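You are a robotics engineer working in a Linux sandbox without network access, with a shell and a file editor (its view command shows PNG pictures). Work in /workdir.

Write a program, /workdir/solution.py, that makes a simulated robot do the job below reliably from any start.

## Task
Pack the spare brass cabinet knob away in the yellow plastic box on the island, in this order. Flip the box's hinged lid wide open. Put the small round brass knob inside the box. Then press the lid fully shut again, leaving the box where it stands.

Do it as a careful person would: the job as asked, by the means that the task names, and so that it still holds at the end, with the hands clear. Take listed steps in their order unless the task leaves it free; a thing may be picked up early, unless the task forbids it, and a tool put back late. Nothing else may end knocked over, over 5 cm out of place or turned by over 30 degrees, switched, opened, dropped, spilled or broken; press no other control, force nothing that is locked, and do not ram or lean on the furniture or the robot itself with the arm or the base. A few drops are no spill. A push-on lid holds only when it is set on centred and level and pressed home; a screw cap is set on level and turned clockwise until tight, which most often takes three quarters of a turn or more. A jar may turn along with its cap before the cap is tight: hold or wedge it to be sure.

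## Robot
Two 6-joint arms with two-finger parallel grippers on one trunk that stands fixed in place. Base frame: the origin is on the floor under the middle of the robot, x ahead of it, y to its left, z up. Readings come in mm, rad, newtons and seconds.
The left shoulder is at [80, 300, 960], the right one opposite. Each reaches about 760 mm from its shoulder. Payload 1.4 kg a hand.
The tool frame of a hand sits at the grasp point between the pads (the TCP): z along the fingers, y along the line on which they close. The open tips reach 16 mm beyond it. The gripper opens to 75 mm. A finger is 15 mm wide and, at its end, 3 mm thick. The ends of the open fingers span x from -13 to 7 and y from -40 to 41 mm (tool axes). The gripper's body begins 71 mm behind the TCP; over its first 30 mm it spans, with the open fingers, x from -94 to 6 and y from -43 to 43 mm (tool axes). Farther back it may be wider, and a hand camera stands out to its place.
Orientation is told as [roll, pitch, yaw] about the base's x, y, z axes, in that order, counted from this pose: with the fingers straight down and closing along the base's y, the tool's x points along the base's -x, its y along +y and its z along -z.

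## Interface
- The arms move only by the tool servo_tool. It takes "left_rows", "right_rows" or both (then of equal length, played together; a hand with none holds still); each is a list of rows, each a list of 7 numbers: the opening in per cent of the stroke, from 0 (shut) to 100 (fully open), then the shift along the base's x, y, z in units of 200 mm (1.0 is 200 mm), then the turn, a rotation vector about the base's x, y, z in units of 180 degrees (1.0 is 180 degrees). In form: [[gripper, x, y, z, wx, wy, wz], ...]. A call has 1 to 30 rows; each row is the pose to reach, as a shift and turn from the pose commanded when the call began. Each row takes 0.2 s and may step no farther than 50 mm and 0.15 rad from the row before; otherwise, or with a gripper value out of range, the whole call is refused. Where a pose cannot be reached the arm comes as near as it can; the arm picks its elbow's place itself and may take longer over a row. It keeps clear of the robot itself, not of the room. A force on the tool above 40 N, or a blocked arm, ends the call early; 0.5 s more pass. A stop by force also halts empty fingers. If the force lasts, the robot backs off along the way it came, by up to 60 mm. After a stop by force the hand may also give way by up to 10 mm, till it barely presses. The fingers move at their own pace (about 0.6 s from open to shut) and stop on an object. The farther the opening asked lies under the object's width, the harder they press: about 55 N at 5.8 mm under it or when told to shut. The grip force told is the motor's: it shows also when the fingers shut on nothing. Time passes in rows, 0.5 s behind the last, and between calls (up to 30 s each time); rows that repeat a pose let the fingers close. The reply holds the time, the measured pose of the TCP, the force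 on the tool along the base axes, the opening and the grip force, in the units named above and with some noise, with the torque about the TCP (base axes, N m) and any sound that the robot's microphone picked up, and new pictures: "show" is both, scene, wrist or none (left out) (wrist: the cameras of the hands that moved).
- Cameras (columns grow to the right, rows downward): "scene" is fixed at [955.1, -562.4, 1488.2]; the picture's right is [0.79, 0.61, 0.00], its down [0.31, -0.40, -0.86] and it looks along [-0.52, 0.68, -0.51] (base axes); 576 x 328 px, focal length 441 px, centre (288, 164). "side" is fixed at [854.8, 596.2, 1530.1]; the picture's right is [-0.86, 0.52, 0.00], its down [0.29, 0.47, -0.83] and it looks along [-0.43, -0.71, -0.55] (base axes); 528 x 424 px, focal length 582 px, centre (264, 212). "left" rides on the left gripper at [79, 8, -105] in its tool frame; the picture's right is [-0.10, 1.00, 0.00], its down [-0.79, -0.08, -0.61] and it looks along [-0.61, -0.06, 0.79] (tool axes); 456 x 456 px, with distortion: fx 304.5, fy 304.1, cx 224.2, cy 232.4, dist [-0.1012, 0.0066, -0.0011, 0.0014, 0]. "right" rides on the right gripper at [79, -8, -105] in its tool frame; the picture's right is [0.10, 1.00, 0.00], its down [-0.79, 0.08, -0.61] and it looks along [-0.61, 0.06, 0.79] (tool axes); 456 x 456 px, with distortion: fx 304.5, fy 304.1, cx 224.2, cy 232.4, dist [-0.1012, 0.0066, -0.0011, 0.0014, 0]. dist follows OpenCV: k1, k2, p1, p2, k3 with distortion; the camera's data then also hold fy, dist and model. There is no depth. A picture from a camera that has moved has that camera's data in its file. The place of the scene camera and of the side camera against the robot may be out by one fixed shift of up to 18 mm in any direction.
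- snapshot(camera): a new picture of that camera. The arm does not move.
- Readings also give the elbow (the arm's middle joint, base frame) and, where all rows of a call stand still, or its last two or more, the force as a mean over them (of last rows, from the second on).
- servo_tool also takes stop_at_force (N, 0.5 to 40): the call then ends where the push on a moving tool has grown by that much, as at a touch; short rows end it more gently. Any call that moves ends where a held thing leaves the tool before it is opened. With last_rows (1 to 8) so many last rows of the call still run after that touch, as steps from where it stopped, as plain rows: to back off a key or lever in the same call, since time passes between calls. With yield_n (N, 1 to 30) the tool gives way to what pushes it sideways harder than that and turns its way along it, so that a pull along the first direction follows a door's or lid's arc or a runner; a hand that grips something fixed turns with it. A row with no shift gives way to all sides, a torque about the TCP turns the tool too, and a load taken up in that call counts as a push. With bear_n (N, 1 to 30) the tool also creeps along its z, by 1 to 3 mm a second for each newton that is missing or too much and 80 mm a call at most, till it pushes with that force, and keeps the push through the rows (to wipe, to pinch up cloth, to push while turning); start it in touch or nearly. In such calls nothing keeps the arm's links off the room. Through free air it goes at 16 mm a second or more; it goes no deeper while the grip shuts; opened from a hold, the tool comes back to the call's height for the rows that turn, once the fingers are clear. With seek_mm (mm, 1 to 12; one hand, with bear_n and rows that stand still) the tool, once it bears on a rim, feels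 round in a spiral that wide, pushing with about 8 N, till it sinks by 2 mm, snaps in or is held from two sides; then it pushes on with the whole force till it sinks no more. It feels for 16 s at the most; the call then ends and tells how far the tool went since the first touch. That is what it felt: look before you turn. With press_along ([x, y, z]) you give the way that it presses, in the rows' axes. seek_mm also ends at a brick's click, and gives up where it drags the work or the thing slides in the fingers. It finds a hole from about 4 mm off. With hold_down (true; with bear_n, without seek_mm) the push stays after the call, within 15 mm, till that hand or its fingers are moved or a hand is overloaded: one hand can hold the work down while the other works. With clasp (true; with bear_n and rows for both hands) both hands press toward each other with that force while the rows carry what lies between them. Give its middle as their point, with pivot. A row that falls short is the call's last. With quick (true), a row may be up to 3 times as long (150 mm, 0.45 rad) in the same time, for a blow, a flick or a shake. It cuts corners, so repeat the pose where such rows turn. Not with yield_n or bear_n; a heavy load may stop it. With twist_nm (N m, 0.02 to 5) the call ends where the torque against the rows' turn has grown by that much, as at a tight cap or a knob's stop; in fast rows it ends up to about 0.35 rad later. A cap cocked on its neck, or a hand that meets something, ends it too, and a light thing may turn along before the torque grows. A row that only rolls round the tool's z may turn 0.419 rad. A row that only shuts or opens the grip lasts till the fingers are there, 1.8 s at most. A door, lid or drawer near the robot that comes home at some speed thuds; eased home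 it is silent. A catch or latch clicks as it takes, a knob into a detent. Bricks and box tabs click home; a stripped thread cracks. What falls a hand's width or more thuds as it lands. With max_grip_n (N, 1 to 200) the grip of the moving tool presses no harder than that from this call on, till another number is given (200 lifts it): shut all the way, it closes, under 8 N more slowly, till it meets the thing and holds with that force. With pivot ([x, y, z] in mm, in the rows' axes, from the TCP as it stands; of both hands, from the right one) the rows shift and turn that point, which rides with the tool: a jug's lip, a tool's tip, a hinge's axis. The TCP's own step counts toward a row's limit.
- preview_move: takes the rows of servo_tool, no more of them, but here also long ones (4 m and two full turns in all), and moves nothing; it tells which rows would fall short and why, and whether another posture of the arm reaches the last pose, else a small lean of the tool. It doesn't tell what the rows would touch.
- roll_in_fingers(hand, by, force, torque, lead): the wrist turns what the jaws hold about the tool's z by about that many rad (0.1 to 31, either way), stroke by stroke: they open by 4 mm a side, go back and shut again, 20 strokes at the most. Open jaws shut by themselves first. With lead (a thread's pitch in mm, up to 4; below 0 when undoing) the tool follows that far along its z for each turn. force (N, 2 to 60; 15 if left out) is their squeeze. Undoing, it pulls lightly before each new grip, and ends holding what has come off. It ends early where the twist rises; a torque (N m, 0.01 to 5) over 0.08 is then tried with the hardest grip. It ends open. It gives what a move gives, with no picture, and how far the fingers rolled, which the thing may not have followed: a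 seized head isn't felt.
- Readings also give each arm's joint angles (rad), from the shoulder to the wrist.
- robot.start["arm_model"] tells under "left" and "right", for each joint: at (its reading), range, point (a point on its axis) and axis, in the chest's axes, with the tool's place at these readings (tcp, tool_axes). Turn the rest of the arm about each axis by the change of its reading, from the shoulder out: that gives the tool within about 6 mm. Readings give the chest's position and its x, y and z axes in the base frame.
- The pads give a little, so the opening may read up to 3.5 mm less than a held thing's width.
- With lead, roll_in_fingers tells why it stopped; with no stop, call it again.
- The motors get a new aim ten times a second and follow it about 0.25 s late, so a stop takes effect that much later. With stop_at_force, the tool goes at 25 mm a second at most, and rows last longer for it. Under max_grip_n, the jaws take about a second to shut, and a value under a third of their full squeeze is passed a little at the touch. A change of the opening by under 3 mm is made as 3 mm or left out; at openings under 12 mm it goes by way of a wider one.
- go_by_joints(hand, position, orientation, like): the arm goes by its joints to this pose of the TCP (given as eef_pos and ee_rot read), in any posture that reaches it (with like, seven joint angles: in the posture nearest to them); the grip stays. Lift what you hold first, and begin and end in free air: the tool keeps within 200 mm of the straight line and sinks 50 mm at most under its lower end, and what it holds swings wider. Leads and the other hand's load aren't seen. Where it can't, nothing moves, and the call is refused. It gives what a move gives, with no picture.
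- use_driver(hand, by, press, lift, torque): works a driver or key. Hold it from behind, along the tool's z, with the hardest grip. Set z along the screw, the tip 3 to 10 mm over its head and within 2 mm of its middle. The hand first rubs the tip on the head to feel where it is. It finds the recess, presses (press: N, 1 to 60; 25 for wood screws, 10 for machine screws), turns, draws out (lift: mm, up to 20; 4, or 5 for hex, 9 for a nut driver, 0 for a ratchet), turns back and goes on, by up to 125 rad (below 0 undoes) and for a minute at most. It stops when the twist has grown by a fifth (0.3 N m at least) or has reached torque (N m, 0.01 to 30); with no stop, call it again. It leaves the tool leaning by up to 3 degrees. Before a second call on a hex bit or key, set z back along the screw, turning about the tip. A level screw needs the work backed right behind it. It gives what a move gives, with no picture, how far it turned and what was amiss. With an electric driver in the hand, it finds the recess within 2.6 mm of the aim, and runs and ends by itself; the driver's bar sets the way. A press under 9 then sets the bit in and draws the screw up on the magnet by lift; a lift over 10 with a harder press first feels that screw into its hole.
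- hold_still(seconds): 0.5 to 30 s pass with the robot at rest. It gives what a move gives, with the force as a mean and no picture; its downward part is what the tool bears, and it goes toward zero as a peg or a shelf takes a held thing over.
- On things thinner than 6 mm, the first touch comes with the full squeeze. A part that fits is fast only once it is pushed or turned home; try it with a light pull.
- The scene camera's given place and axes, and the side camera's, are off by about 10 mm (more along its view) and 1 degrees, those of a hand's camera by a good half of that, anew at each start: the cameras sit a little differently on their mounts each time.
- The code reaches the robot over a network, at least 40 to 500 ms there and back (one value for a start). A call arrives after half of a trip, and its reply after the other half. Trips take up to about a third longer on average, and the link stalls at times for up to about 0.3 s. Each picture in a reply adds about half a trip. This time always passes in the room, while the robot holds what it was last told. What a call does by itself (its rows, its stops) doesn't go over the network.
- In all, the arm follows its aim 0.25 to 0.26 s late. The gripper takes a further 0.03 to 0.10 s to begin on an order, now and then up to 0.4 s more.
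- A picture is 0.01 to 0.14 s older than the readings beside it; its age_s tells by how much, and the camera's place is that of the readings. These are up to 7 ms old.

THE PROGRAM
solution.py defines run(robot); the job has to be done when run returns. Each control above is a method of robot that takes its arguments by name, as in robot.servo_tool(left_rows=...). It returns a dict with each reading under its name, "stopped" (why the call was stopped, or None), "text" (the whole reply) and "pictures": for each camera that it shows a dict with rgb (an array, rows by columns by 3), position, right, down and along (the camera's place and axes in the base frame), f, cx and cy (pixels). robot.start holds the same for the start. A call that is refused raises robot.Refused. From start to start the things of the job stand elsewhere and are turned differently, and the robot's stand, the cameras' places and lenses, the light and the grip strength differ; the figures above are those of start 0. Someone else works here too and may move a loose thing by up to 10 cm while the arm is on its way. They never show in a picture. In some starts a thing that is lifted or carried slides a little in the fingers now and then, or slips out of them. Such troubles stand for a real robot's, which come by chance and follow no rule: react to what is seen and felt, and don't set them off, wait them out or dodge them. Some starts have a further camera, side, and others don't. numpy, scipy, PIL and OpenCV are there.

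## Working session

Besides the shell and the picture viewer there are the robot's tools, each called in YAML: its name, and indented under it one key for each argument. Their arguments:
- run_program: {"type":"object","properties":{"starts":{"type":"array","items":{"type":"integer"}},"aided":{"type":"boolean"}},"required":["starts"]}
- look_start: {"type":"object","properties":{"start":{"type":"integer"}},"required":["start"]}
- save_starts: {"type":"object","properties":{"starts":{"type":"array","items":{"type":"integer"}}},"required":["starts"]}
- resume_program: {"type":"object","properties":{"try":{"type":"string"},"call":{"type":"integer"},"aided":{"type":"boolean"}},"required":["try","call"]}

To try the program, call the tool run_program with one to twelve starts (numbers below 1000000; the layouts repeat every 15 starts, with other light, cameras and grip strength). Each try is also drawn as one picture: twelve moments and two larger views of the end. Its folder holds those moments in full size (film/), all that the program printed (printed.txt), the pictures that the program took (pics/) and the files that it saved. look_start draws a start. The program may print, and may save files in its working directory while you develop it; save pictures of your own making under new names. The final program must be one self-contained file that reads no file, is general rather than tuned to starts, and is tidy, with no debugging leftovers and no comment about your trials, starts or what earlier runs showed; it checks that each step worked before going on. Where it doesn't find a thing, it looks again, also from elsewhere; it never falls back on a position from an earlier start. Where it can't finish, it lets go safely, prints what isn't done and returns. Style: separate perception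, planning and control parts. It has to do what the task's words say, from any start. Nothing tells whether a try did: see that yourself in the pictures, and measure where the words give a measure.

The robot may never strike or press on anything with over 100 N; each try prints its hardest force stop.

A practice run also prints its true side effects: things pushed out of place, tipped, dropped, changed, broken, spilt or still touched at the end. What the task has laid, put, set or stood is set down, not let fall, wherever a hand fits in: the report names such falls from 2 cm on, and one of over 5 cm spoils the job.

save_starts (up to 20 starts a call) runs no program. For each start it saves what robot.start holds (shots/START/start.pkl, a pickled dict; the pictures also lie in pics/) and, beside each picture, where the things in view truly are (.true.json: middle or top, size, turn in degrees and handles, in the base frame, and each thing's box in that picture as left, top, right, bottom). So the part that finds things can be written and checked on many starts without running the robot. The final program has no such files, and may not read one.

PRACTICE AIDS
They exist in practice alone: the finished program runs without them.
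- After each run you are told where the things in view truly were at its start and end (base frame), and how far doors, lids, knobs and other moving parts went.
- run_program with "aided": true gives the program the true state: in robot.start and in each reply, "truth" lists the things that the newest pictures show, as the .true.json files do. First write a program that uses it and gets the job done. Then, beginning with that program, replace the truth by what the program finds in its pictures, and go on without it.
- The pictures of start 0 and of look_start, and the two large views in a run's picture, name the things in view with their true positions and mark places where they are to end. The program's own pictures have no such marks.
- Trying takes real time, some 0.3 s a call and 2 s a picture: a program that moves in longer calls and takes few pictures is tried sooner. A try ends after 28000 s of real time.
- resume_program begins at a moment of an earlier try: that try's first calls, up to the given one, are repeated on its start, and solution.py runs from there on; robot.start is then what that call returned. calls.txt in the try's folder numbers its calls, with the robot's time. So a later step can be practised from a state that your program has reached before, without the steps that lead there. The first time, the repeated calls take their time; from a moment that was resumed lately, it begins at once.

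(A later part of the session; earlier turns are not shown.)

View /workdir/dev/m.png

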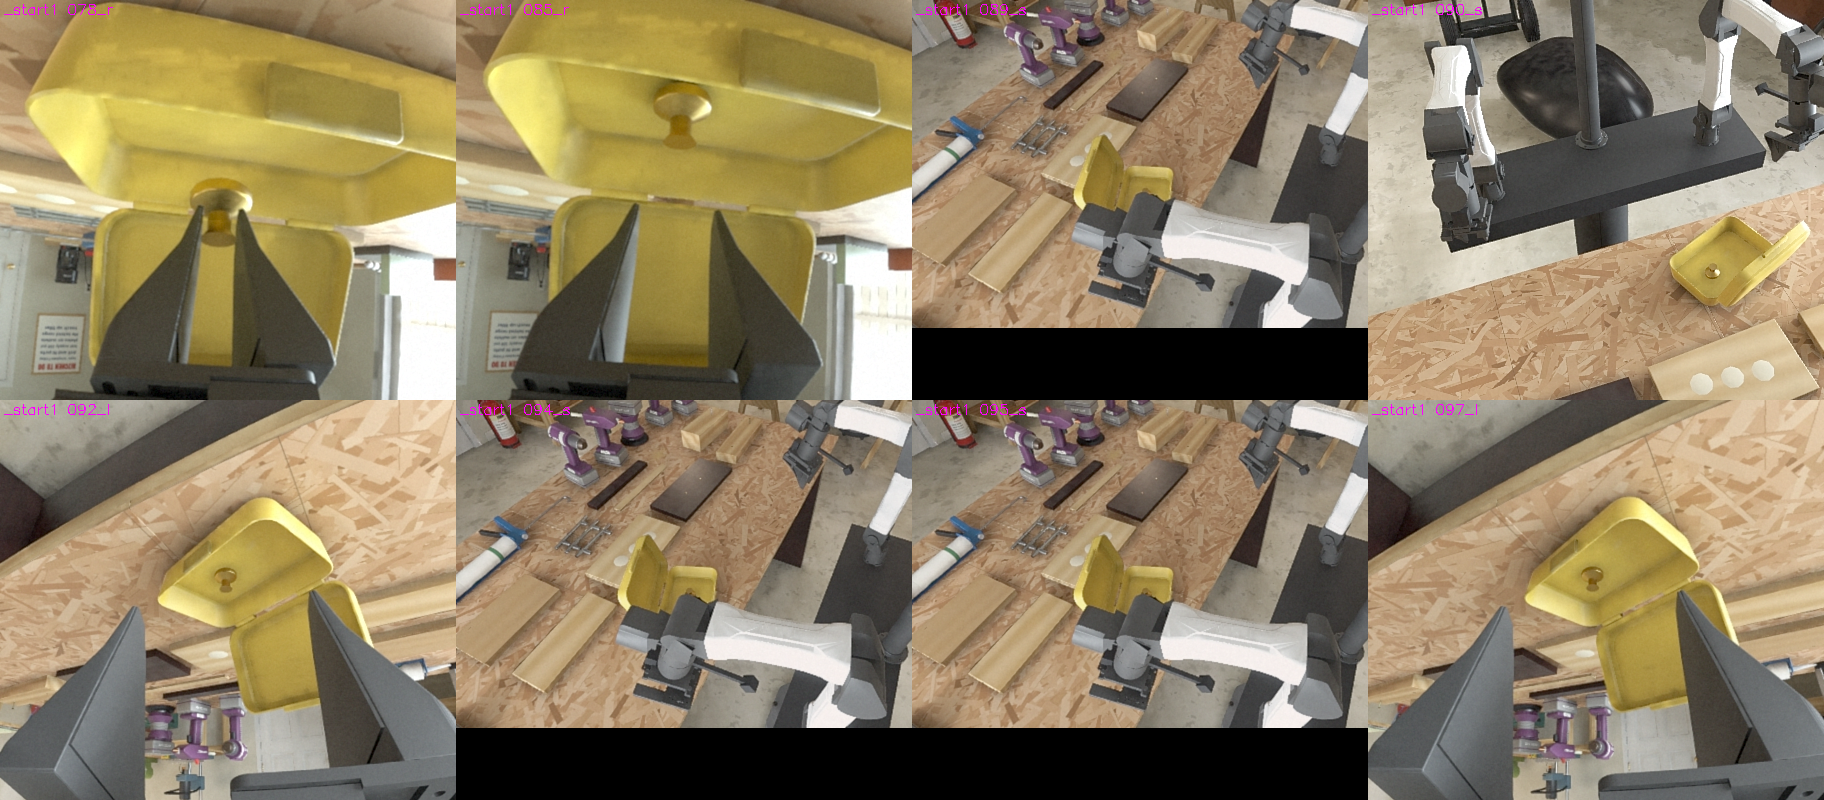

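```bash
cd /workdir; cat src/a_per.py
```

```text
import contextlib

import cv2
import numpy as np
from scipy.ndimage import gaussian_filter, map_coordinates
from scipy.optimize import least_squares
from scipy.spatial.transform import Rotation as Rot


def unit(v):
    return v / np.maximum(np.linalg.norm(v, axis=-1, keepdims=True), 1e-12)


def turn(vector):
    """Rotation matrices of rotation vectors."""
    vector = np.asarray(vector, float)
    return Rot.from_rotvec(vector.reshape(-1, 3)).as_matrix().reshape(vector.shape + (3,))


def rotvec(R):
    return Rot.from_matrix(R).as_rotvec()


def apply(R, v):
    return (R @ np.asarray(v, float)[..., None])[..., 0]


def norm(v):
    return np.linalg.norm(v, axis=-1)


class Pose:
    """A rigid placement, or a stack of them: points map as R @ x + p."""

    def __init__(self, R=np.eye(3), p=(0, 0, 0)):
        self.R, self.p = np.array(R, float), np.array(p, float)

    def __matmul__(self, other):
        if isinstance(other, Pose):
            return Pose(self.R @ other.R, apply(self.R, other.p) + self.p)
        points = np.asarray(other, float)
        return points @ np.swapaxes(self.R, -1, -2) + (self.p if points.ndim == 1 else self.p[..., None, :])

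    def __getitem__(self, index):
        return Pose(self.R[index], self.p[index])

    def inv(self):
        R = np.swapaxes(self.R, -1, -2)
        return Pose(R, -apply(R, self.p))

    def shifted(self, d):
        return Pose(self.R, self.p + d)

    def turned(self, vector, centre):
        R = turn(vector)
        return Pose(R @ self.R, centre + apply(R, self.p - centre))


def holding(R, point, place):
    """The pose with axes R that has one of its own points at a place."""
    return Pose(R, place - apply(R, point))


# Box frame: origin under the middle, x toward the lip, y along the hinge, z up.
HALF_DEPTH, HALF_LENGTH, CORNER, SEAM_Z = 69.0, 105.0, 25.3, 44.6
HINGE = np.array([-71.0, 0.0, 44.0])
AJAR, WIDE = np.radians([2.6, 105])  # the lid resting on its catch, and at its stop
BASE_PROFILE = [(0, 12), (2, 6.7), (6, 5.1), (43.5, 0)]
LID_PROFILE = [(45.5, 0), (68, 2.6), (70.8, 5), (72.6, 8), (74, 12), (75.1, 18)]


def ring(z, inset, n=9):
    r = max(CORNER - 0.15 * inset, 2)
    t = np.linspace(0, np.pi / 2, n)
    return np.vstack([np.c_[sx * (HALF_DEPTH - inset - r) + r * np.cos(t + k * np.pi / 2),
                            sy * (HALF_LENGTH - inset - r) + r * np.sin(t + k * np.pi / 2), np.full(n, z)]
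                      for k, (sx, sy) in enumerate([(1, 1), (-1, 1), (-1, -1), (1, -1)])])


def resample(loop, step):
    """Evenly spaced points on a closed polygon, and the polygon's direction at each."""
    loop = np.vstack([loop, loop[:1]])
    s = np.r_[0, np.cumsum(np.linalg.norm(np.diff(loop, axis=0), axis=1))]
    t = np.arange(0, s[-1], step)
    k = np.searchsorted(s, t, side="right") - 1
    d = unit(loop[k + 1] - loop[k])
    return loop[k] + d * (t - s[k])[:, None], d


BASE = np.vstack([ring(*level) for level in BASE_PROFILE])
LID = np.vstack([ring(*level) for level in LID_PROFILE])
SEAM, SEAM_DIR = resample(ring(SEAM_Z, 0, 13), 3.5)


def lid_pose(angle):
    R = turn([0, -angle, 0])
    return Pose(R, HINGE - R @ HINGE)


class Picture:
    """A picture with its lens, its place and the colour maps that the finders use."""

    def __init__(self, data):
        self.rgb = np.asarray(data["rgb"])
        axes = np.array([data["right"], data["down"], data["along"]], float).T
        self.place = Pose(Rot.from_matrix(axes).as_matrix(), data["position"])
        self.f = np.array([data["f"], data.get("fy", data["f"])], float)
        self.centre = np.array([data["cx"], data["cy"]], float) - 0.5
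        self.dist = np.array(data.get("dist", np.zeros(5)), float)
        self.size = np.array(self.rgb.shape[1::-1])
        self.colour = cv2.GaussianBlur(self.rgb.astype(np.float32), (0, 0), 0.6)
        r, g, b = np.moveaxis(cv2.GaussianBlur(self.colour, (0, 0), 0.6) + 6, -1, 0)
        self.yellow = (g - b - 1.5 * np.maximum(r - g, 0) - 2 * np.maximum(g - r, 0)) / np.maximum(r, g)
        self.chroma = np.stack([np.log(r / g), np.log(b / g), np.log(g)], -1)
        self.light = np.log(self.colour[..., :2].mean(-1) + 8)
        self.hidden = np.zeros(self.rgb.shape[:2], np.uint8)

    def pixels(self, points):
        """Pixels of points given in the camera's frame."""
        u = np.clip(points[..., :2] / np.maximum(points[..., 2:], 5), -20, 20)
        k1, k2, p1, p2 = self.dist[:4]
        x, y = u[..., 0], u[..., 1]
        r2 = np.minimum(x * x + y * y, 2.5)
        d = np.stack([2 * p1 * x * y + p2 * (r2 + 2 * x * x), p1 * (r2 + 2 * y * y) + 2 * p2 * x * y], -1)
        return (u * (1 + k1 * r2 + k2 * r2 * r2)[..., None] + d) * self.f + self.centre

    def rays(self, pixels):
        """Directions, with unit depth in the camera's frame, of pixels."""
        pixels = np.asarray(pixels, float)
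        u = np.concatenate([(pixels - self.centre) / self.f, np.ones(pixels.shape[:-1] + (1,))], -1)
        for _ in range(6):
            u[..., :2] += (pixels - self.pixels(u * 100)) / self.f
        return u

    def sample(self, image, pixels):
        """Values of a map at pixels; NaN outside the picture and behind the gripper."""
        if image.ndim == 3:
            return np.stack([self.sample(image[..., k], pixels) for k in range(image.shape[2])], -1)
        at = [pixels[..., 1], pixels[..., 0]]
        values = map_coordinates(image, at, order=1, cval=np.nan)
        return np.where(map_coordinates(self.hidden, at, order=0) > 0, np.nan, values)

    def fill(self, *outlines):
        mask = np.zeros(self.rgb.shape[:2], np.uint8)
        for outline in outlines:
            cv2.fillPoly(mask, [np.round(outline).astype(np.int32)], 1)
        return mask

    def hide(self, centres, radii):
        """Marks the pixels behind these balls (base frame) as hidden."""
        X = self.place.inv() @ centres
        for x, pixel, r in zip(X, self.pixels(X), radii):
            if x[2] > max(r, 0.4 * norm(x)):
                cv2.circle(self.hidden, tuple(int(v) for v in pixel), int(self.f[0] * r / x[2]), 1, -1)


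def grow(mask, px):
    kernel = cv2.getStructuringElement(cv2.MORPH_ELLIPSE, (2 * abs(int(px)) + 1,) * 2)
    return (cv2.dilate if px > 0 else cv2.erode)(mask.astype(np.uint8), kernel) > 0


def likeness(pic, inside, outside):
    """For each pixel, the chance that its colour is one of those inside rather than outside."""
    shape = (32, 32, 8)
    cell = (pic.chroma - [-0.3, -2.4, 2.0]) / [1.0, 2.8, 3.7] * shape
    cell = np.clip(cell, 0, np.array(shape) - 1)
    index = np.ravel_multi_index(np.moveaxis(np.round(cell).astype(int), -1, 0), shape)
    a, b = (gaussian_filter(np.bincount(index[m], minlength=np.prod(shape)).reshape(shape) / max(m.sum(), 1), 0.9)
            for m in (inside, outside))
    return map_coordinates((a + 1e-7) / (a + b + 3e-7), np.moveaxis(cell, -1, 0), order=1)


def outline(pic, seen, body, spacing=4):
    """Points and directions, in the body's frame, along the outline of a convex body."""
    X = seen @ body
    body, X = body[X[:, 2] > 8], X[X[:, 2] > 8]
    if len(X) < 4:
        return np.zeros((0, 3)), np.zeros((0, 3))
    hull = cv2.convexHull((1000 * X[:, :2] / X[:, 2:]).astype(np.float32), returnPoints=False)[:, 0]
    return resample(body[hull], spacing * max(np.median(X[:, 2]), 80) / pic.f[0])


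def search_lines(pic, X, D, reach):
    """Pixel lines across the edges through points X with directions D (camera frame)."""
    p = pic.pixels(X)
    t = unit(pic.pixels(X + 0.5 * D) - p)
    normal = np.c_[t[:, 1], -t[:, 0]]
    steps = np.arange(-reach - 4, reach + 4.01, 0.5)
    return p[:, None] + normal[:, None] * steps[None, :, None], normal


def find_borders(pic, chance, X, D, reach):
    """Where the box's colour ends on each search line: pixels, and which lines have such a place."""
    lines, normal = search_lines(pic, X, D, reach)
    c = pic.sample(chance, lines)
    total = np.pad(np.cumsum(np.nan_to_num(c, nan=0.5), 1), ((0, 0), (1, 0)))
    step = (total[:, 8:-9] - total[:, :-17] - total[:, 17:] + total[:, 9:-8]) / 8
    at = (step - 0.2 * np.abs(np.linspace(-1, 1, step.shape[1]))).argmax(1)
    row = np.arange(len(X))
    near = pic.sample(pic.colour, lines[row[:, None], at[:, None] + np.arange(17)])
    inner, outer = near[:, 1:4].mean(1), near[:, -4:-1].mean(1)
    d = (inner - outer)[:, None]
    share = np.clip(((near[:, 2:-2] - outer[:, None]) * d).sum(2) / ((d * d).sum(2) + 1e-6), 0, 1)
    found = lines[row, at + 8] + normal * (0.5 * share.sum(1) - 3.25)[:, None]
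    return found, (step[row, at] > 0.5) & np.isfinite(found).all(1), np.isfinite(c[:, c.shape[1] // 2])


def find_dark_line(pic, chance, X, D, reach):
    """Where a thin dark line on the box crosses each search line."""
    lines, normal = search_lines(pic, X, D, reach)
    light, c = pic.sample(pic.light, lines), pic.sample(chance, lines)
    depth = np.minimum(light[:, 2:-14], light[:, 14:-2]) - light[:, 8:-8]
    depth = np.nan_to_num(depth * (np.minimum(c[:, :-16], c[:, 16:]) > 0.4))
    at = (depth * (1 - 0.4 * np.abs(np.linspace(-1, 1, depth.shape[1])))).argmax(1)
    row = np.arange(len(X))
    a, b, c = (light[row, at + k] for k in (7, 8, 9))
    found = lines[row, at + 8] + normal * np.clip(0.25 * (a - c) / np.maximum(a + c - 2 * b, 1e-6), -0.5, 0.5)[:, None]
    return found, (depth[row, at] > 0.05) & np.isfinite(found).all(1)


class Fit:
    def __init__(self, pose, angle, support, count, spread):
        self.pose, self.angle, self.support, self.count, self.spread = pose, angle, support, count, spread


def box_edges(pic, seen, angle, reach):
    """Matches the box's outline and seam with the picture: model points, directions, on-lid flags and rays."""
    shut = abs(angle) < 0.01
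    parts = [(Pose(), np.vstack([BASE, LID]))] if shut else [(Pose(), BASE), (lid_pose(angle), LID)]
    rims = [outline(pic, seen @ place, body) for place, body in parts]
    masks = [pic.fill(pic.pixels(seen @ place @ rim[0])) if len(rim[0]) else pic.fill() for (place, _), rim in zip(parts, rims)]
    whole, free = np.maximum.reduce(masks), pic.hidden == 0
    inside = grow(whole, -min(reach, 6) - 1) & (pic.yellow > (0.1 if reach > 6 else 0.0)) & free
    outside = grow(whole, reach + 40) & ~grow(whole, min(reach, 8) + 1) & (pic.yellow < 0.16) & free
    if inside.sum() < 30:
        return None
    chance = likeness(pic, inside, outside)
    matches, tried = [], 0
    for k, ((place, _), (P, D)) in enumerate(zip(parts, rims)):
        if not shut and len(P):
            keep = pic.sample(grow(masks[1 - k], 3 + (angle > 1) * 7 * pic.f[0] / norm(seen.p)).astype(float), pic.pixels(seen @ place @ P)) == 0
            P, D = P[keep], D[keep]
        if len(P):
            found, good, visible = find_borders(pic, chance, seen @ place @ P, D @ (seen @ place).R.T, reach)
            matches.append((P[good], D[good], np.full(good.sum(), k == 1), found[good]))
            tried += visible.sum()
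    if shut and np.linalg.norm(seen.p) / pic.f[0] < 1.5:
        X = seen @ SEAM
        facing = -(unit(X) * (np.cross(SEAM_DIR, [0, 0, 1]) @ seen.R.T)).sum(1) > 0.25
        if facing.any():
            found, good = find_dark_line(pic, chance, X[facing], SEAM_DIR[facing] @ seen.R.T, reach)
            good &= np.abs(SEAM[facing, 1]) > 40
            matches.append((SEAM[facing][good], SEAM_DIR[facing][good], np.zeros(good.sum(), bool), found[good]))
            tried += good.sum()
    if not matches:
        return None
    P, D, on_lid, found = (np.concatenate(part) for part in zip(*matches))
    return P, D, on_lid, pic.rays(found), tried


def fit_box(pic, guess, angle=0.0, shift=15.0, tilt=0.05, yaw=0.1, swing=0.0, reaches=(30, 18, 10, 6, 4, 3)):
    """Refines the box's pose (and, with swing, the lid's angle). shift, tilt, yaw, swing: how unsure the guess is."""
    sigma = np.array([shift, shift, shift, tilt, tilt, yaw, max(swing, 1e-6)])
    x, start, fit = np.zeros(7), pic.place.inv() @ guess, None

    def seen(x):
        return start @ Pose(turn(x[3:6]), x[:3])

    def misses(x):
        lid = lid_pose(angle + x[6])
        X = seen(x) @ np.where(on_lid[:, None], lid @ P, P)
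        plane = np.cross(X, np.where(on_lid[:, None], D @ lid.R.T, D) @ seen(x).R.T)
        return pic.f[0] * (plane * rays).sum(1) / np.linalg.norm(plane[:, :2], axis=1)

    for reach in reaches:
        edges = box_edges(pic, seen(x), angle + x[6], reach)
        if edges is None or len(edges[0]) < 12:
            return None
        P, D, on_lid, rays, tried = edges
        for scale in np.array([1, 0.6, 0.4, 0.25, 0.2]) * reach:
            r = misses(x)
            J = np.stack([(misses(x + 1e-3 * d) - r) / 1e-3 for d in np.diag(sigma)], 1)
            w = 0.5 / (1 + (r / scale) ** 2) ** 2 / max(scale, 0.8) ** 2
            H = J.T @ (J * w[:, None]) + np.eye(7)
            x -= sigma * np.linalg.solve(H, J.T @ (w * r) + x / sigma)
        count = int((np.abs(misses(x)) < 1.2).sum())
        fit = Fit(pic.place @ seen(x), angle + x[6], count / max(tried, 1), count, sigma * np.sqrt(np.diag(np.linalg.inv(H))))
    return fit


# Tool frame: the outline of a finger as (x, distance from its pad, z).
FINGER_EDGE = np.array([(6.5, 21.9, -45), (6.5, 9, -14.3), (6.5, 3, 16), (6.5, 1.1, 16), (-6.2, 0.1, 16), (-48, 1.9, -35)])


def mount(side):
    """The hand camera's nominal place in the tool frame; side is +1 on the left hand, -1 on the right."""
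    axes = np.array([[-0.097 * side, 0.995, 0], [-0.787, -0.077 * side, -0.612], [-0.609, -0.059 * side, 0.791]])
    return Pose(Rot.from_matrix(axes.T).as_matrix(), [79, 7.7 * side, -105])


def finger_edges(width):
    """Points and directions along the outlines of both fingers, in the tool frame."""
    P, D = resample(FINGER_EDGE, 1.0)
    n = int(np.linalg.norm(np.diff(FINGER_EDGE, axis=0), axis=1).sum())
    P, D = P[:n] + [0, width / 2, 0], D[:n]
    return np.vstack([P, P * [1, -1, 1]]), np.vstack([D, D * [1, -1, 1]])


def find_mount(pics, side, width):
    """The camera's true place in the tool frame, from the outline of the fingers in its pictures."""
    pic, (P, D), nominal = pics[0], finger_edges(width), mount(side)
    gx, gy = (np.concatenate([cv2.Sobel(np.log(p.colour + 12), cv2.CV_32F, *d) / 8 for p in pics], -1) for d in ((1, 0), (0, 1)))
    X, D = nominal.inv() @ P, D @ nominal.R
    normal = search_lines(pic, X, D, 0)[1]
    sector = np.round(np.arctan2(normal[:, 1], normal[:, 0]) % np.pi / (np.pi / 12)).astype(int) % 12
    edge = np.stack([np.minimum(np.abs(gx * np.cos(a) + gy * np.sin(a)), 0.2).mean(-1) for a in np.arange(12) * np.pi / 12])

    def strength(maps, x):
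        px = pic.pixels(X[None] + x[:, None, :3] + np.cross(x[:, None, 3:] / 300, X[None]))
        return map_coordinates(maps, [np.broadcast_to(sector, px.shape[:2]), px[..., 1], px[..., 0]], order=1).mean(1)

    best = np.zeros(6)
    for span, n, blur in ((18, 25, 1.5), (2.4, 9, 0.7), (0.6, 7, 0.5)):
        grid = np.stack(np.meshgrid(*[np.linspace(-span, span, n)] * 3), -1).reshape(-1, 3)
        maps = gaussian_filter(edge, (0, blur, blur))
        for trial in (np.c_[grid, 0 * grid], np.linspace(-8, 8, 33)[:, None] * np.eye(6)[5]):
            best = (best + trial)[strength(maps, best + trial).argmax()]
    return nominal @ Pose(turn(best[3:] / 300), best[:3]).inv(), strength(edge, best[None])[0] / edge.mean()


def gripper_mask(pic, camera, width):
    """The part of a hand camera's picture that its own gripper covers."""
    finger = FINGER_EDGE[:-1].tolist() + [(-48, 0, -35), (-94, 0, -62), (6.5, 0, -75), (6.5, 26, -75), (6.5, 26, -52)]
    finger = np.array(finger) + [0, width / 2, 0]
    mask = pic.fill(*(pic.pixels(camera.inv() @ (finger * [1, s, 1])) for s in (1, -1)))
    mask[int(pic.pixels(camera.inv() @ np.array([6.5, 0, -58]))[1]) - 15:] = 1
    return grow(mask, 4).astype(np.uint8)
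```

```bash
cd /workdir; cat src/b_find.py src/c_kin.py; cat dev/xl3.py dev/lib.py
```

```text
TABLE_Z = 890.0
AREA = (330, 800), (-560, 560)  # where on the island the things of the job are looked for
SHUT_GAP = 1.35  # a seam that looks wider than this belongs to a lid that is ajar
HALF_TURN = Pose(turn([0, 0, np.pi]))


def on_level(pic, pixels, z):
    """Where the rays through pixels meet a level plane."""
    d = pic.rays(pixels) @ pic.place.R.T
    return pic.place.p + d * ((z - pic.place.p[2]) / np.minimum(d[..., 2], -1e-3))[..., None]


def standing(x, y, yaw):
    return Pose(turn([0, 0, yaw]), [x, y, TABLE_Z])


def levelled(box, z=TABLE_Z):
    return standing(*box.p[:2], np.arctan2(box.R[1, 0], box.R[0, 0])).shifted([0, 0, z - TABLE_Z])


def box_mask(pic, box, angle=0.0):
    """The pixels that the box covers."""
    seen = pic.place.inv() @ box
    bodies = [seen @ BASE, seen @ lid_pose(angle) @ LID]
    return pic.fill(*(cv2.convexHull(pic.pixels(X[X[:, 2] > 8]).astype(np.float32))[:, 0] for X in bodies if X[:, 2].max() > 20)) > 0


def yellow_patches(pic):
    """Yellow patches on the island that are large enough to be the box: their masks and rough places."""
    for level in (0.2, 0.13, 0.07):
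        yellow = grow(grow((pic.yellow > level) & (pic.hidden == 0), -1), 2)
        _, labels, stats, centres = cv2.connectedComponentsWithStats(yellow.astype(np.uint8))
        for k in 1 + np.argsort(-stats[1:, cv2.CC_STAT_AREA])[:6]:
            middle = on_level(pic, centres[k], TABLE_Z + 42)
            size = stats[k, cv2.CC_STAT_AREA] * (norm(middle - pic.place.p) / pic.f[0]) ** 2
            if 6000 < size < 90000 and all(low < v < high for v, (low, high) in zip(middle, AREA)):
                yield labels == k, middle


def best_fit(fits):
    return max((fit for fit in fits if fit and fit.support > 0.45), key=lambda fit: fit.count * fit.support ** 2, default=None)


def search_box(pic, angle=0.0):
    """Finds the box anywhere on the island by its colour and outline. When it is shut, front and back may be swapped."""
    fits = []
    for patch, middle in yellow_patches(pic):
        def overlap(x):
            mask = box_mask(pic, standing(*x), angle) & (pic.hidden == 0)
            return (mask & patch).sum() / (mask | patch).sum()

        moves = np.vstack([np.zeros(3), np.eye(3), -np.eye(3)]) * [1, 1, 0.012]
        guesses = [np.r_[middle[:2], yaw] for yaw in np.radians(np.arange(0, 360 if angle > 0.3 else 180, 15))]
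        for size, kept in ((40, 4), (40, 4), (25, 3), (25, 2), (15, 2), (10, 1), (6, 1), (3, 1)):
            guesses = [max(x + size * moves, key=overlap) for x in sorted(guesses, key=overlap)[-kept:]]
        if overlap(guesses[0]) > 0.5:
            near = dict() if norm(middle - pic.place.p) < 500 else dict(tilt=0.015, reaches=(10, 6, 4, 3, 3))
            fit = fit_box(pic, standing(*guesses[0]), angle, **near)
            if fit and fit.support > 0.55:
                fits.append(fit)
                if fit.support > 0.8:
                    break
    return best_fit(fits)


def patch_on(pic, body, x, ys, zs):
    """The logarithm of the colours on an upright patch of a body, rows by z and columns by y."""
    y, z = np.meshgrid(ys, zs)
    return np.log(pic.sample(pic.colour, pic.pixels(pic.place.inv() @ body @ np.stack([x + 0 * y, y, z], -1))) + 8)


def facing(pic, box, side):
    """How squarely a camera sees the box's front (side 1) or back (side -1), and how many pixels a millimetre there spans."""
    eye = box.inv() @ pic.place.p - [side * HALF_DEPTH, 0, 35]
    return side * unit(eye)[0], pic.f[0] / norm(eye)


def front_vote(pic, box):
    """Above zero if the pose has the box's front right, below if it is swapped: only the front has a catch plate."""
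    side = np.sign((box.inv() @ pic.place.p)[0])
    square, scale = facing(pic, box, side)
    line = patch_on(pic, box, side * HALF_DEPTH, np.arange(-42, 43), np.arange(25, 35)).mean(0)
    edges = np.array([line[k - 8:k - 1].mean(0) - line[k + 2:k + 9].mean(0) for k in range(12, 73)])
    if square < 0.25 or np.isnan(edges).any():
        return 0.0
    contrast = max(norm(edges[k] - edges[k + 50]) - norm(edges[k] + edges[k + 50]) / 2 for k in range(11)) / 2
    return side * min(square * scale, 1.0) * np.clip((contrast - 0.14) / 0.07, -1, 1)


def gap_width(pic, box):
    """The width of the dark gap between lid and base beside the lip, or None where it can't be seen well."""
    square, scale = facing(pic, box, 1)
    light = np.exp(patch_on(pic, box, HALF_DEPTH, np.r_[-78:-44, 45:79], np.arange(35, 60, 0.5))[..., :2].mean(-1))
    light = light[:, np.isfinite(light).all(0)]
    if square < 0.25 or square * scale < 0.4 or light.shape[1] < 15:
        return None
    closed = cv2.morphologyEx(light, cv2.MORPH_CLOSE, np.ones((21, 1), np.uint8))
    return float(np.median(np.maximum(0.95 - light / closed, 0).sum(0)) * 0.5)


# The knob's outline as (height, radius), standing on its head.
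KNOB_PROFILE = [(0, 11), (1.5, 14.8), (4, 16), (6, 15.8), (26, 8.5)]
KNOB = np.array([(r * np.cos(a), r * np.sin(a), z) for z, r in KNOB_PROFILE for a in np.arange(32) * np.pi / 16])


def brassiness(pic, box, angle, inside):
    """How brass-like each pixel is: yellower than the island's wood or, inside the box, redder than its plastic."""
    if inside:
        opening = pic.fill(pic.pixels(pic.place.inv() @ box @ ring(SEAM_Z, 4)))
        return np.where(opening > 0, 2.5 * pic.chroma[..., 0], np.nan)
    margin = 4 * pic.f[0] / norm(box.p - pic.place.p) + 1
    return np.where(grow(box_mask(pic, box, angle), margin), np.nan, -(pic.chroma[..., 1] + 1.3 * pic.chroma[..., 0]))


def search_knob(pic, brass, level):
    """The likeliest places of the knob on a level surface, with their strength, best first."""
    xs, ys = (np.arange(low, high, 2.0) for low, high in AREA)
    places = np.stack(np.meshgrid(xs, ys, [level + 9], indexing="ij"), -1)[:, :, 0]
    X = pic.place.inv() @ places
    plan = pic.sample(brass, pic.pixels(X))
    seen = (np.isfinite(plan) & (X[..., 2] > 50)).astype(np.float32)
    plan = (np.nan_to_num(plan) * seen).astype(np.float32)

    def mean(kernel, least):
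        share = cv2.filter2D(seen, -1, kernel / kernel.sum())
        return np.where(share > least, cv2.filter2D(plan, -1, kernel / kernel.sum()) / np.maximum(share, 0.01), np.nan)

    u, v = np.meshgrid(*[np.arange(-44, 45, 2.0)] * 2)
    r, sector = np.hypot(u, v), np.round(np.arctan2(v, u) / (np.pi / 4)) % 8
    around = np.sort(np.nan_to_num([mean(1.0 * ((r > 28) & (r < 44) & (sector == k)), 0.4) for k in range(8)], nan=-9), 0)
    strength = np.nan_to_num(mean(1.0 * (r < 13), 0.6) - around[-2]) * (around[-3] > -9)
    peaks = np.argwhere((strength == cv2.dilate(strength, np.ones((31, 31)))) & (strength > 0.05))
    return sorted(((strength[i, j], places[i, j] - [0, 0, 9]) for i, j in peaks), key=lambda peak: -peak[0])


def knob_extents(pic, brass, place):
    """Directions in the picture, how far the brass patch at a place extends in each, and the knob's radius in pixels."""
    X = pic.place.inv() @ (place + [0, 0, 10])
    centre, radius = pic.pixels(X), 16 * pic.f[0] / max(X[2], 60)
    v, u = np.indices(brass.shape)
    off, brass = np.hypot(u - centre[0], v - centre[1]) / radius, np.where(pic.hidden > 0, np.nan, brass)
    near, around = (off < 0.8) & np.isfinite(brass), (off > 1.8) & (off < 3) & np.isfinite(brass)
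    if near.sum() < 30 or around.sum() < 30:
        return None
    ground, metal = np.median(brass[around]), np.percentile(brass[near], 70)
    mask = grow(grow((np.nan_to_num(brass, nan=-9) > ground + min(0.45 * (metal - ground), 0.2)) & (off < 2.2), -1), 1)
    count, labels = cv2.connectedComponents(grow(mask, 2).astype(np.uint8))
    if metal < ground + 0.15 or count < 2:
        return None
    pixels = np.argwhere(mask & (labels == 1 + np.bincount(labels[near], minlength=count)[1:].argmax()))[:, ::-1]
    directions = turn(np.arange(32)[:, None] * [0, 0, np.pi / 16])[:, :2, 0]
    extents = pixels @ directions.T
    free = np.isfinite(pic.sample(brass, pixels[extents.argmax(0)] + 3 * directions))
    return (directions[free], extents.max(0)[free] + 0.5, radius) if free.sum() >= 12 else None


def fit_knob(pic, brass, place):
    """The knob's pose from its outline in a close picture, given a rough place; None if it isn't there."""
    outline_seen = knob_extents(pic, brass, place)
    if outline_seen is None:
        return None
    directions, extents, radius = outline_seen

    def fit(pose, penalty):
        def moved(x):
            return Pose(turn(x[3:]) @ pose.R, pose.p + x[:3])

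        def misses(x):
            model = (pic.pixels(pic.place.inv() @ moved(x) @ KNOB) @ directions.T).max(0)
            return np.r_[(model - extents) * 16 / radius, x / [60, 60, 6, 0.05, 0.05, 0.5]]

        result = least_squares(misses, np.zeros(6), loss="soft_l1", x_scale=[1, 1, 1, 0.03, 0.03, 0.03], max_nfev=25)
        return result.cost / len(extents) + penalty, moved(result.x)

    fits = [fit(Pose(p=place), 0)]
    if fits[0][0] > 0.2:
        fits += [fit(Pose(turn([np.pi, 0, 0]), place + [0, 0, 26]), 0.15)]
        fits += [fit(holding(turn([0, 0, a]) @ turn([0, 1.95, 0]), [0, 0, 9], place + [0, 0, 13]), 0.15) for a in np.arange(6) * np.pi / 3]
    cost, pose = min(fits, key=lambda pair: pair[0])
    VERBOSE and log('  knob fit', fits[0][0], cost, pose.p, pose.R[2, 2], len(extents))
    return pose if cost < 0.8 else None


def find_edge(pic):
    """The x of the island's front edge, where its reddish top begins; None if it isn't seen."""
    xs = np.arange(250.0, 560, 2)
    places = np.stack(np.meshgrid(xs, np.arange(-500, 500, 5), [TABLE_Z], indexing="ij"), -1)[:, :, 0]
    X = pic.place.inv() @ places
    red = np.where(X[..., 2] > 50, pic.sample(pic.chroma[..., 0] - 0.5 * pic.chroma[..., 1], pic.pixels(X)), np.nan)
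    steps = np.stack([red[k:k + 8].mean(0) - red[k - 8:k].mean(0) for k in range(8, len(xs) - 8)])
    strength = np.nansum(np.minimum(steps, 0.2), 1) / (np.isfinite(steps).sum(1) + 10)
    return xs[8 + strength.argmax()] if strength.max() > 0.08 else None


def fit_lid(pic, box):
    """Fits the box where it was, with its lid down or wide open, whichever the picture shows."""
    return best_fit([fit_box(pic, box), fit_box(pic, box, WIDE, swing=0.1)])


JOINTS = [0, 1, 3, 4, 5, 6]
DOWN = np.diag([-1.0, 1.0, -1.0])
FRICTION = np.array([5, 11, 11, 8, 8, 4]) * 1e-3  # rad by which a joint trails its aim
STIFFNESS = np.array([80, 80, 80, 10, 10, 10.0])  # N m / rad


def aim(heading, tilt, roll=0.0):
    """Tool axes that lean by tilt from straight down toward heading, rolled about the fingers (degrees)."""
    heading, tilt, roll = (np.radians(a)[..., None] for a in np.broadcast_arrays(heading, tilt, roll))
    return turn(heading * [0, 0, 1]) @ turn(tilt * [0, -1, 0]) @ DOWN @ turn(roll * [0, 0, 1])


def angle_about(axis, a, b):
    """The turn about an axis that takes direction a to b."""
    dot = lambda u, v: (u * v).sum(-1)
    return np.arctan2(dot(np.cross(a, b), axis), dot(a, b) - dot(a, axis) * dot(b, axis))


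class Arm:
    """Kinematics of one arm: a turning base, three parallel joints and a two-joint wrist. All work on stacks too."""

    def __init__(self, start, name):
        model, chest = start["arm_model"][name], np.array(start["chest position"])
        self.side = 1 if name == "left" else -1
        self.home, self.limits = np.array(model["at"])[JOINTS], np.array(model["range"])[JOINTS]
        self.points, self.axes = np.array(model["point"])[JOINTS] + chest, unit(np.array(model["axis"])[JOINTS])
        self.tool = Pose(Rot.from_matrix(np.array(model["tool_axes"]).T).as_matrix(), model["tcp"] + chest)
        self.points[4] += self.axes[4] * ((self.points[5] - self.points[4]) @ self.axes[4])
        self.straight = self.home[2] - angle_about(self.axes[1], *np.diff(self.points[1:4], axis=0))
        self.limits[2, 0] = self.straight + 0.25

    def chain(self, q):
        """The tool's pose, and a point on each joint's axis and its direction."""
        turns = turn((q - self.home)[..., None] * self.axes)
        link, points, axes = Pose(np.eye(3) + 0 * turns[..., 0, :, :], 0 * q[..., :3]), [], []
        for k in range(6):
            points.append(link @ self.points[k])
            axes.append(link.R @ self.axes[k])
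            link = holding(link.R @ turns[..., k, :, :], self.points[k], points[-1])
        return link @ self.tool, np.stack(points, -2), np.stack(axes, -2)

    def forward(self, q):
        return self.chain(q)[0]

    def solve(self, goal):
        """Joint angles of a pose, elbow up. They lie outside the joints' ranges where it is out of reach."""
        (base, shoulder, elbow, pitch, wrist, _), (up, side, _, _, bend, roll) = self.points, self.axes
        hand = goal @ self.tool.inv()
        q1 = angle_about(up, wrist - base, hand @ wrist - base)
        hand = hand.turned(-q1[..., None] * up, base)
        fingers = hand.R @ roll
        q5 = (np.arcsin(np.clip(fingers @ side, -1, 1)) - np.arcsin(roll @ side)) * np.sign(np.cross(bend, roll) @ side)
        bent = turn(q5[..., None] * bend)
        nod = angle_about(side, bent @ roll, fingers)
        nodded = turn(nod[..., None] * side)
        q6 = angle_about(fingers, nodded @ bend, hand.R @ bend)
        reach, upper, fore = hand @ wrist + nodded @ (pitch - wrist) - shoulder, elbow - shoulder, pitch - elbow
        cosine = (norm(reach) ** 2 - upper @ upper - fore @ fore) / (2 * norm(upper) * norm(fore))
        q3 = np.arccos(np.clip(cosine, -1, 1)) - angle_about(side, upper, fore)
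        q2 = angle_about(side, upper + turn(q3[..., None] * side) @ fore, reach)
        q = self.home + np.stack([q1, q2, q3, nod - q2 - q3, q5, q6], -1)
        return (q + np.pi) % (2 * np.pi) - np.pi

    def room(self, q):
        """How far the joint nearest to the end of its range is from it; below zero out of reach."""
        return np.minimum(q - self.limits[:, 0], self.limits[:, 1] - q).min(-1)

    def within(self, q, margin=0.01):
        return np.clip(q, self.limits[:, 0] + margin, self.limits[:, 1] - margin)

    def spare(self, q):
        """How much farther the arm could stretch."""
        return norm(np.diff(self.points[1:4], axis=0)).sum() * (1 - np.cos((q[..., 2] - self.straight) / 2))

    def give(self, q, force, point, torque=np.zeros(3)):
        """How far the joints must be sent beyond q for a tool point to push with this force and torque (N mm)."""
        pose, points, axes = self.chain(q)
        levers = np.cross(axes, (apply(pose.R, point) + pose.p)[..., None, :] - points)
        return (apply(levers, force) + apply(axes, torque)) / 1000 / STIFFNESS


np.set_printoptions(suppress=True,precision=1,linewidth=200)
def things(r):
    t=r.get('truth') or []
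    if isinstance(t,dict): t=t['things']
    return {x['name']:x for x in t}
def tbox(r):
    b=things(r)['lunch box'];return Pose(turn([0,0,np.radians(b['yaw']-90)]),b['centre'][:2]+[890.])
B0=[];K0=[];VERBOSE=0
def tr(r):
    T=things(r);o=''
    if 'lunch box' in T:
        b=T['lunch box'];v=np.array(b['centre']+[b['yaw']],float)
        if not B0: B0.append(v)
        d=v-B0[0];o+=f" |box {d[0]:.0f},{d[1]:.0f},{d[2]:.0f} {(d[3]+180)%360-180:.0f}d"+(f" t{b['tilt']}" if b['tilt'] else '')
    if 'brass cabinet knob' in T:
        k=T['brass cabinet knob'];v=np.array(k['centre']+[k['tilt']],float)
        if not K0 or norm(v-K0[-1])>1.5: K0.append(v);o+=' knob %d,%d,%d t%d'%tuple(v)
    if 'lunch box lid' in T: o+=f" lid {T['lunch box lid']['now']}"
    return o
def extra(r): return [ln[:90] for ln in r['text'].split('\n') if ln and not ln.startswith(('stop','left_','right_','chest','t:','left joints','right joints'))]
def wrench(H):
    qc=H.arm.solve(H.command);pose,P,A=H.arm.chain(H.q);J=np.cross(A,pose@H.point-P)/1000
    tau=STIFFNESS*(qc-H.q);w=1/(STIFFNESS*FRICTION)
    return np.linalg.lstsq(J*w[:,None],tau*w,rcond=None)[0]
def lead(h): return round(norm(h.command.p-h.pose.p))
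def lid_now(H): return things(H.reply)['lunch box lid']['now']
def log(*a,H=None):
    print(*[round(float(x),2) if isinstance(x,(float,np.floating)) else x for x in a],*([tr(H.reply),*extra(H.reply)] if H else []))
def log_fit(h,F):
    if F is None: print('  NO FIT',h.name);return
    d=h.box.inv()@F.pose
    if F.support<0.62 or VERBOSE: print('  fit',h.name[0],'%.2f'%F.support,F.count,d.p,np.degrees(rotvec(d.R)),'%.1f'%np.degrees(F.angle))
def preview(*hands):
    rows={h.name+'_rows':[[float(np.clip(o/0.75,0,100)),*((p.p-h.command.p)/200).tolist(),*(rotvec(p.R@h.command.R.T)/np.pi).tolist()] for p,o in h.rows[:30]] for h in hands}
    t=hands[0].robot.preview_move(**rows)['text']
    if not t.startswith('every row'): print('  PV',t[:250].replace('\n',' '))
def log_box(tag,b,h,*a):
    try:
        t=tbox(h.reply);e=t.inv()@b;log(tag,(b.p-t.p)[:2],np.degrees(rotvec(e.R)[2]),*a)
    except KeyError: log(tag,b.p,*a)
import pickle,json,glob,time,sys
for f in sorted(glob.glob('/workdir/src/[a-d]_*.py')): exec(open(f).read())
np.set_printoptions(suppress=True,precision=2,linewidth=200)
def load(s):
    d=pickle.load(open(f'/workdir/shots/{s}/start.pkl','rb'));T={}
    for f in glob.glob(f'/workdir/shots/{s}/pics/*.true.json'):
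        for t in json.load(open(f))['things']: T[t['name']]=t
    b=T['lunch box'];return d,Pose(turn([0,0,np.radians(b['yaw']-90)]),b['centre'][:2]+[890.]),T
def rpic(f):
    d=json.load(open(f[:-4]+'.json'));d['rgb']=cv2.imread(f)[...,::-1];return Picture(d)
def rmount(run,name):
    f=sorted(glob.glob(f'{run}/pics/*_{name}.png'))[1];return find_mount([rpic(f)],1 if name=='left' else -1,75)[0]
def log(*a,**k): print(*[round(float(x),2) if isinstance(x,(float,np.floating)) else x for x in a])
def hpic(run,name,width):
    n=name.split('_')[1];M=rmount(run,n);pic=rpic(f'{run}/pics/{name}.png')
    pic.place=pic.place@mount(1 if n=='left' else -1).inv()@M;pic.hidden=gripper_mask(pic,M,width);return pic
VERBOSE=1
```

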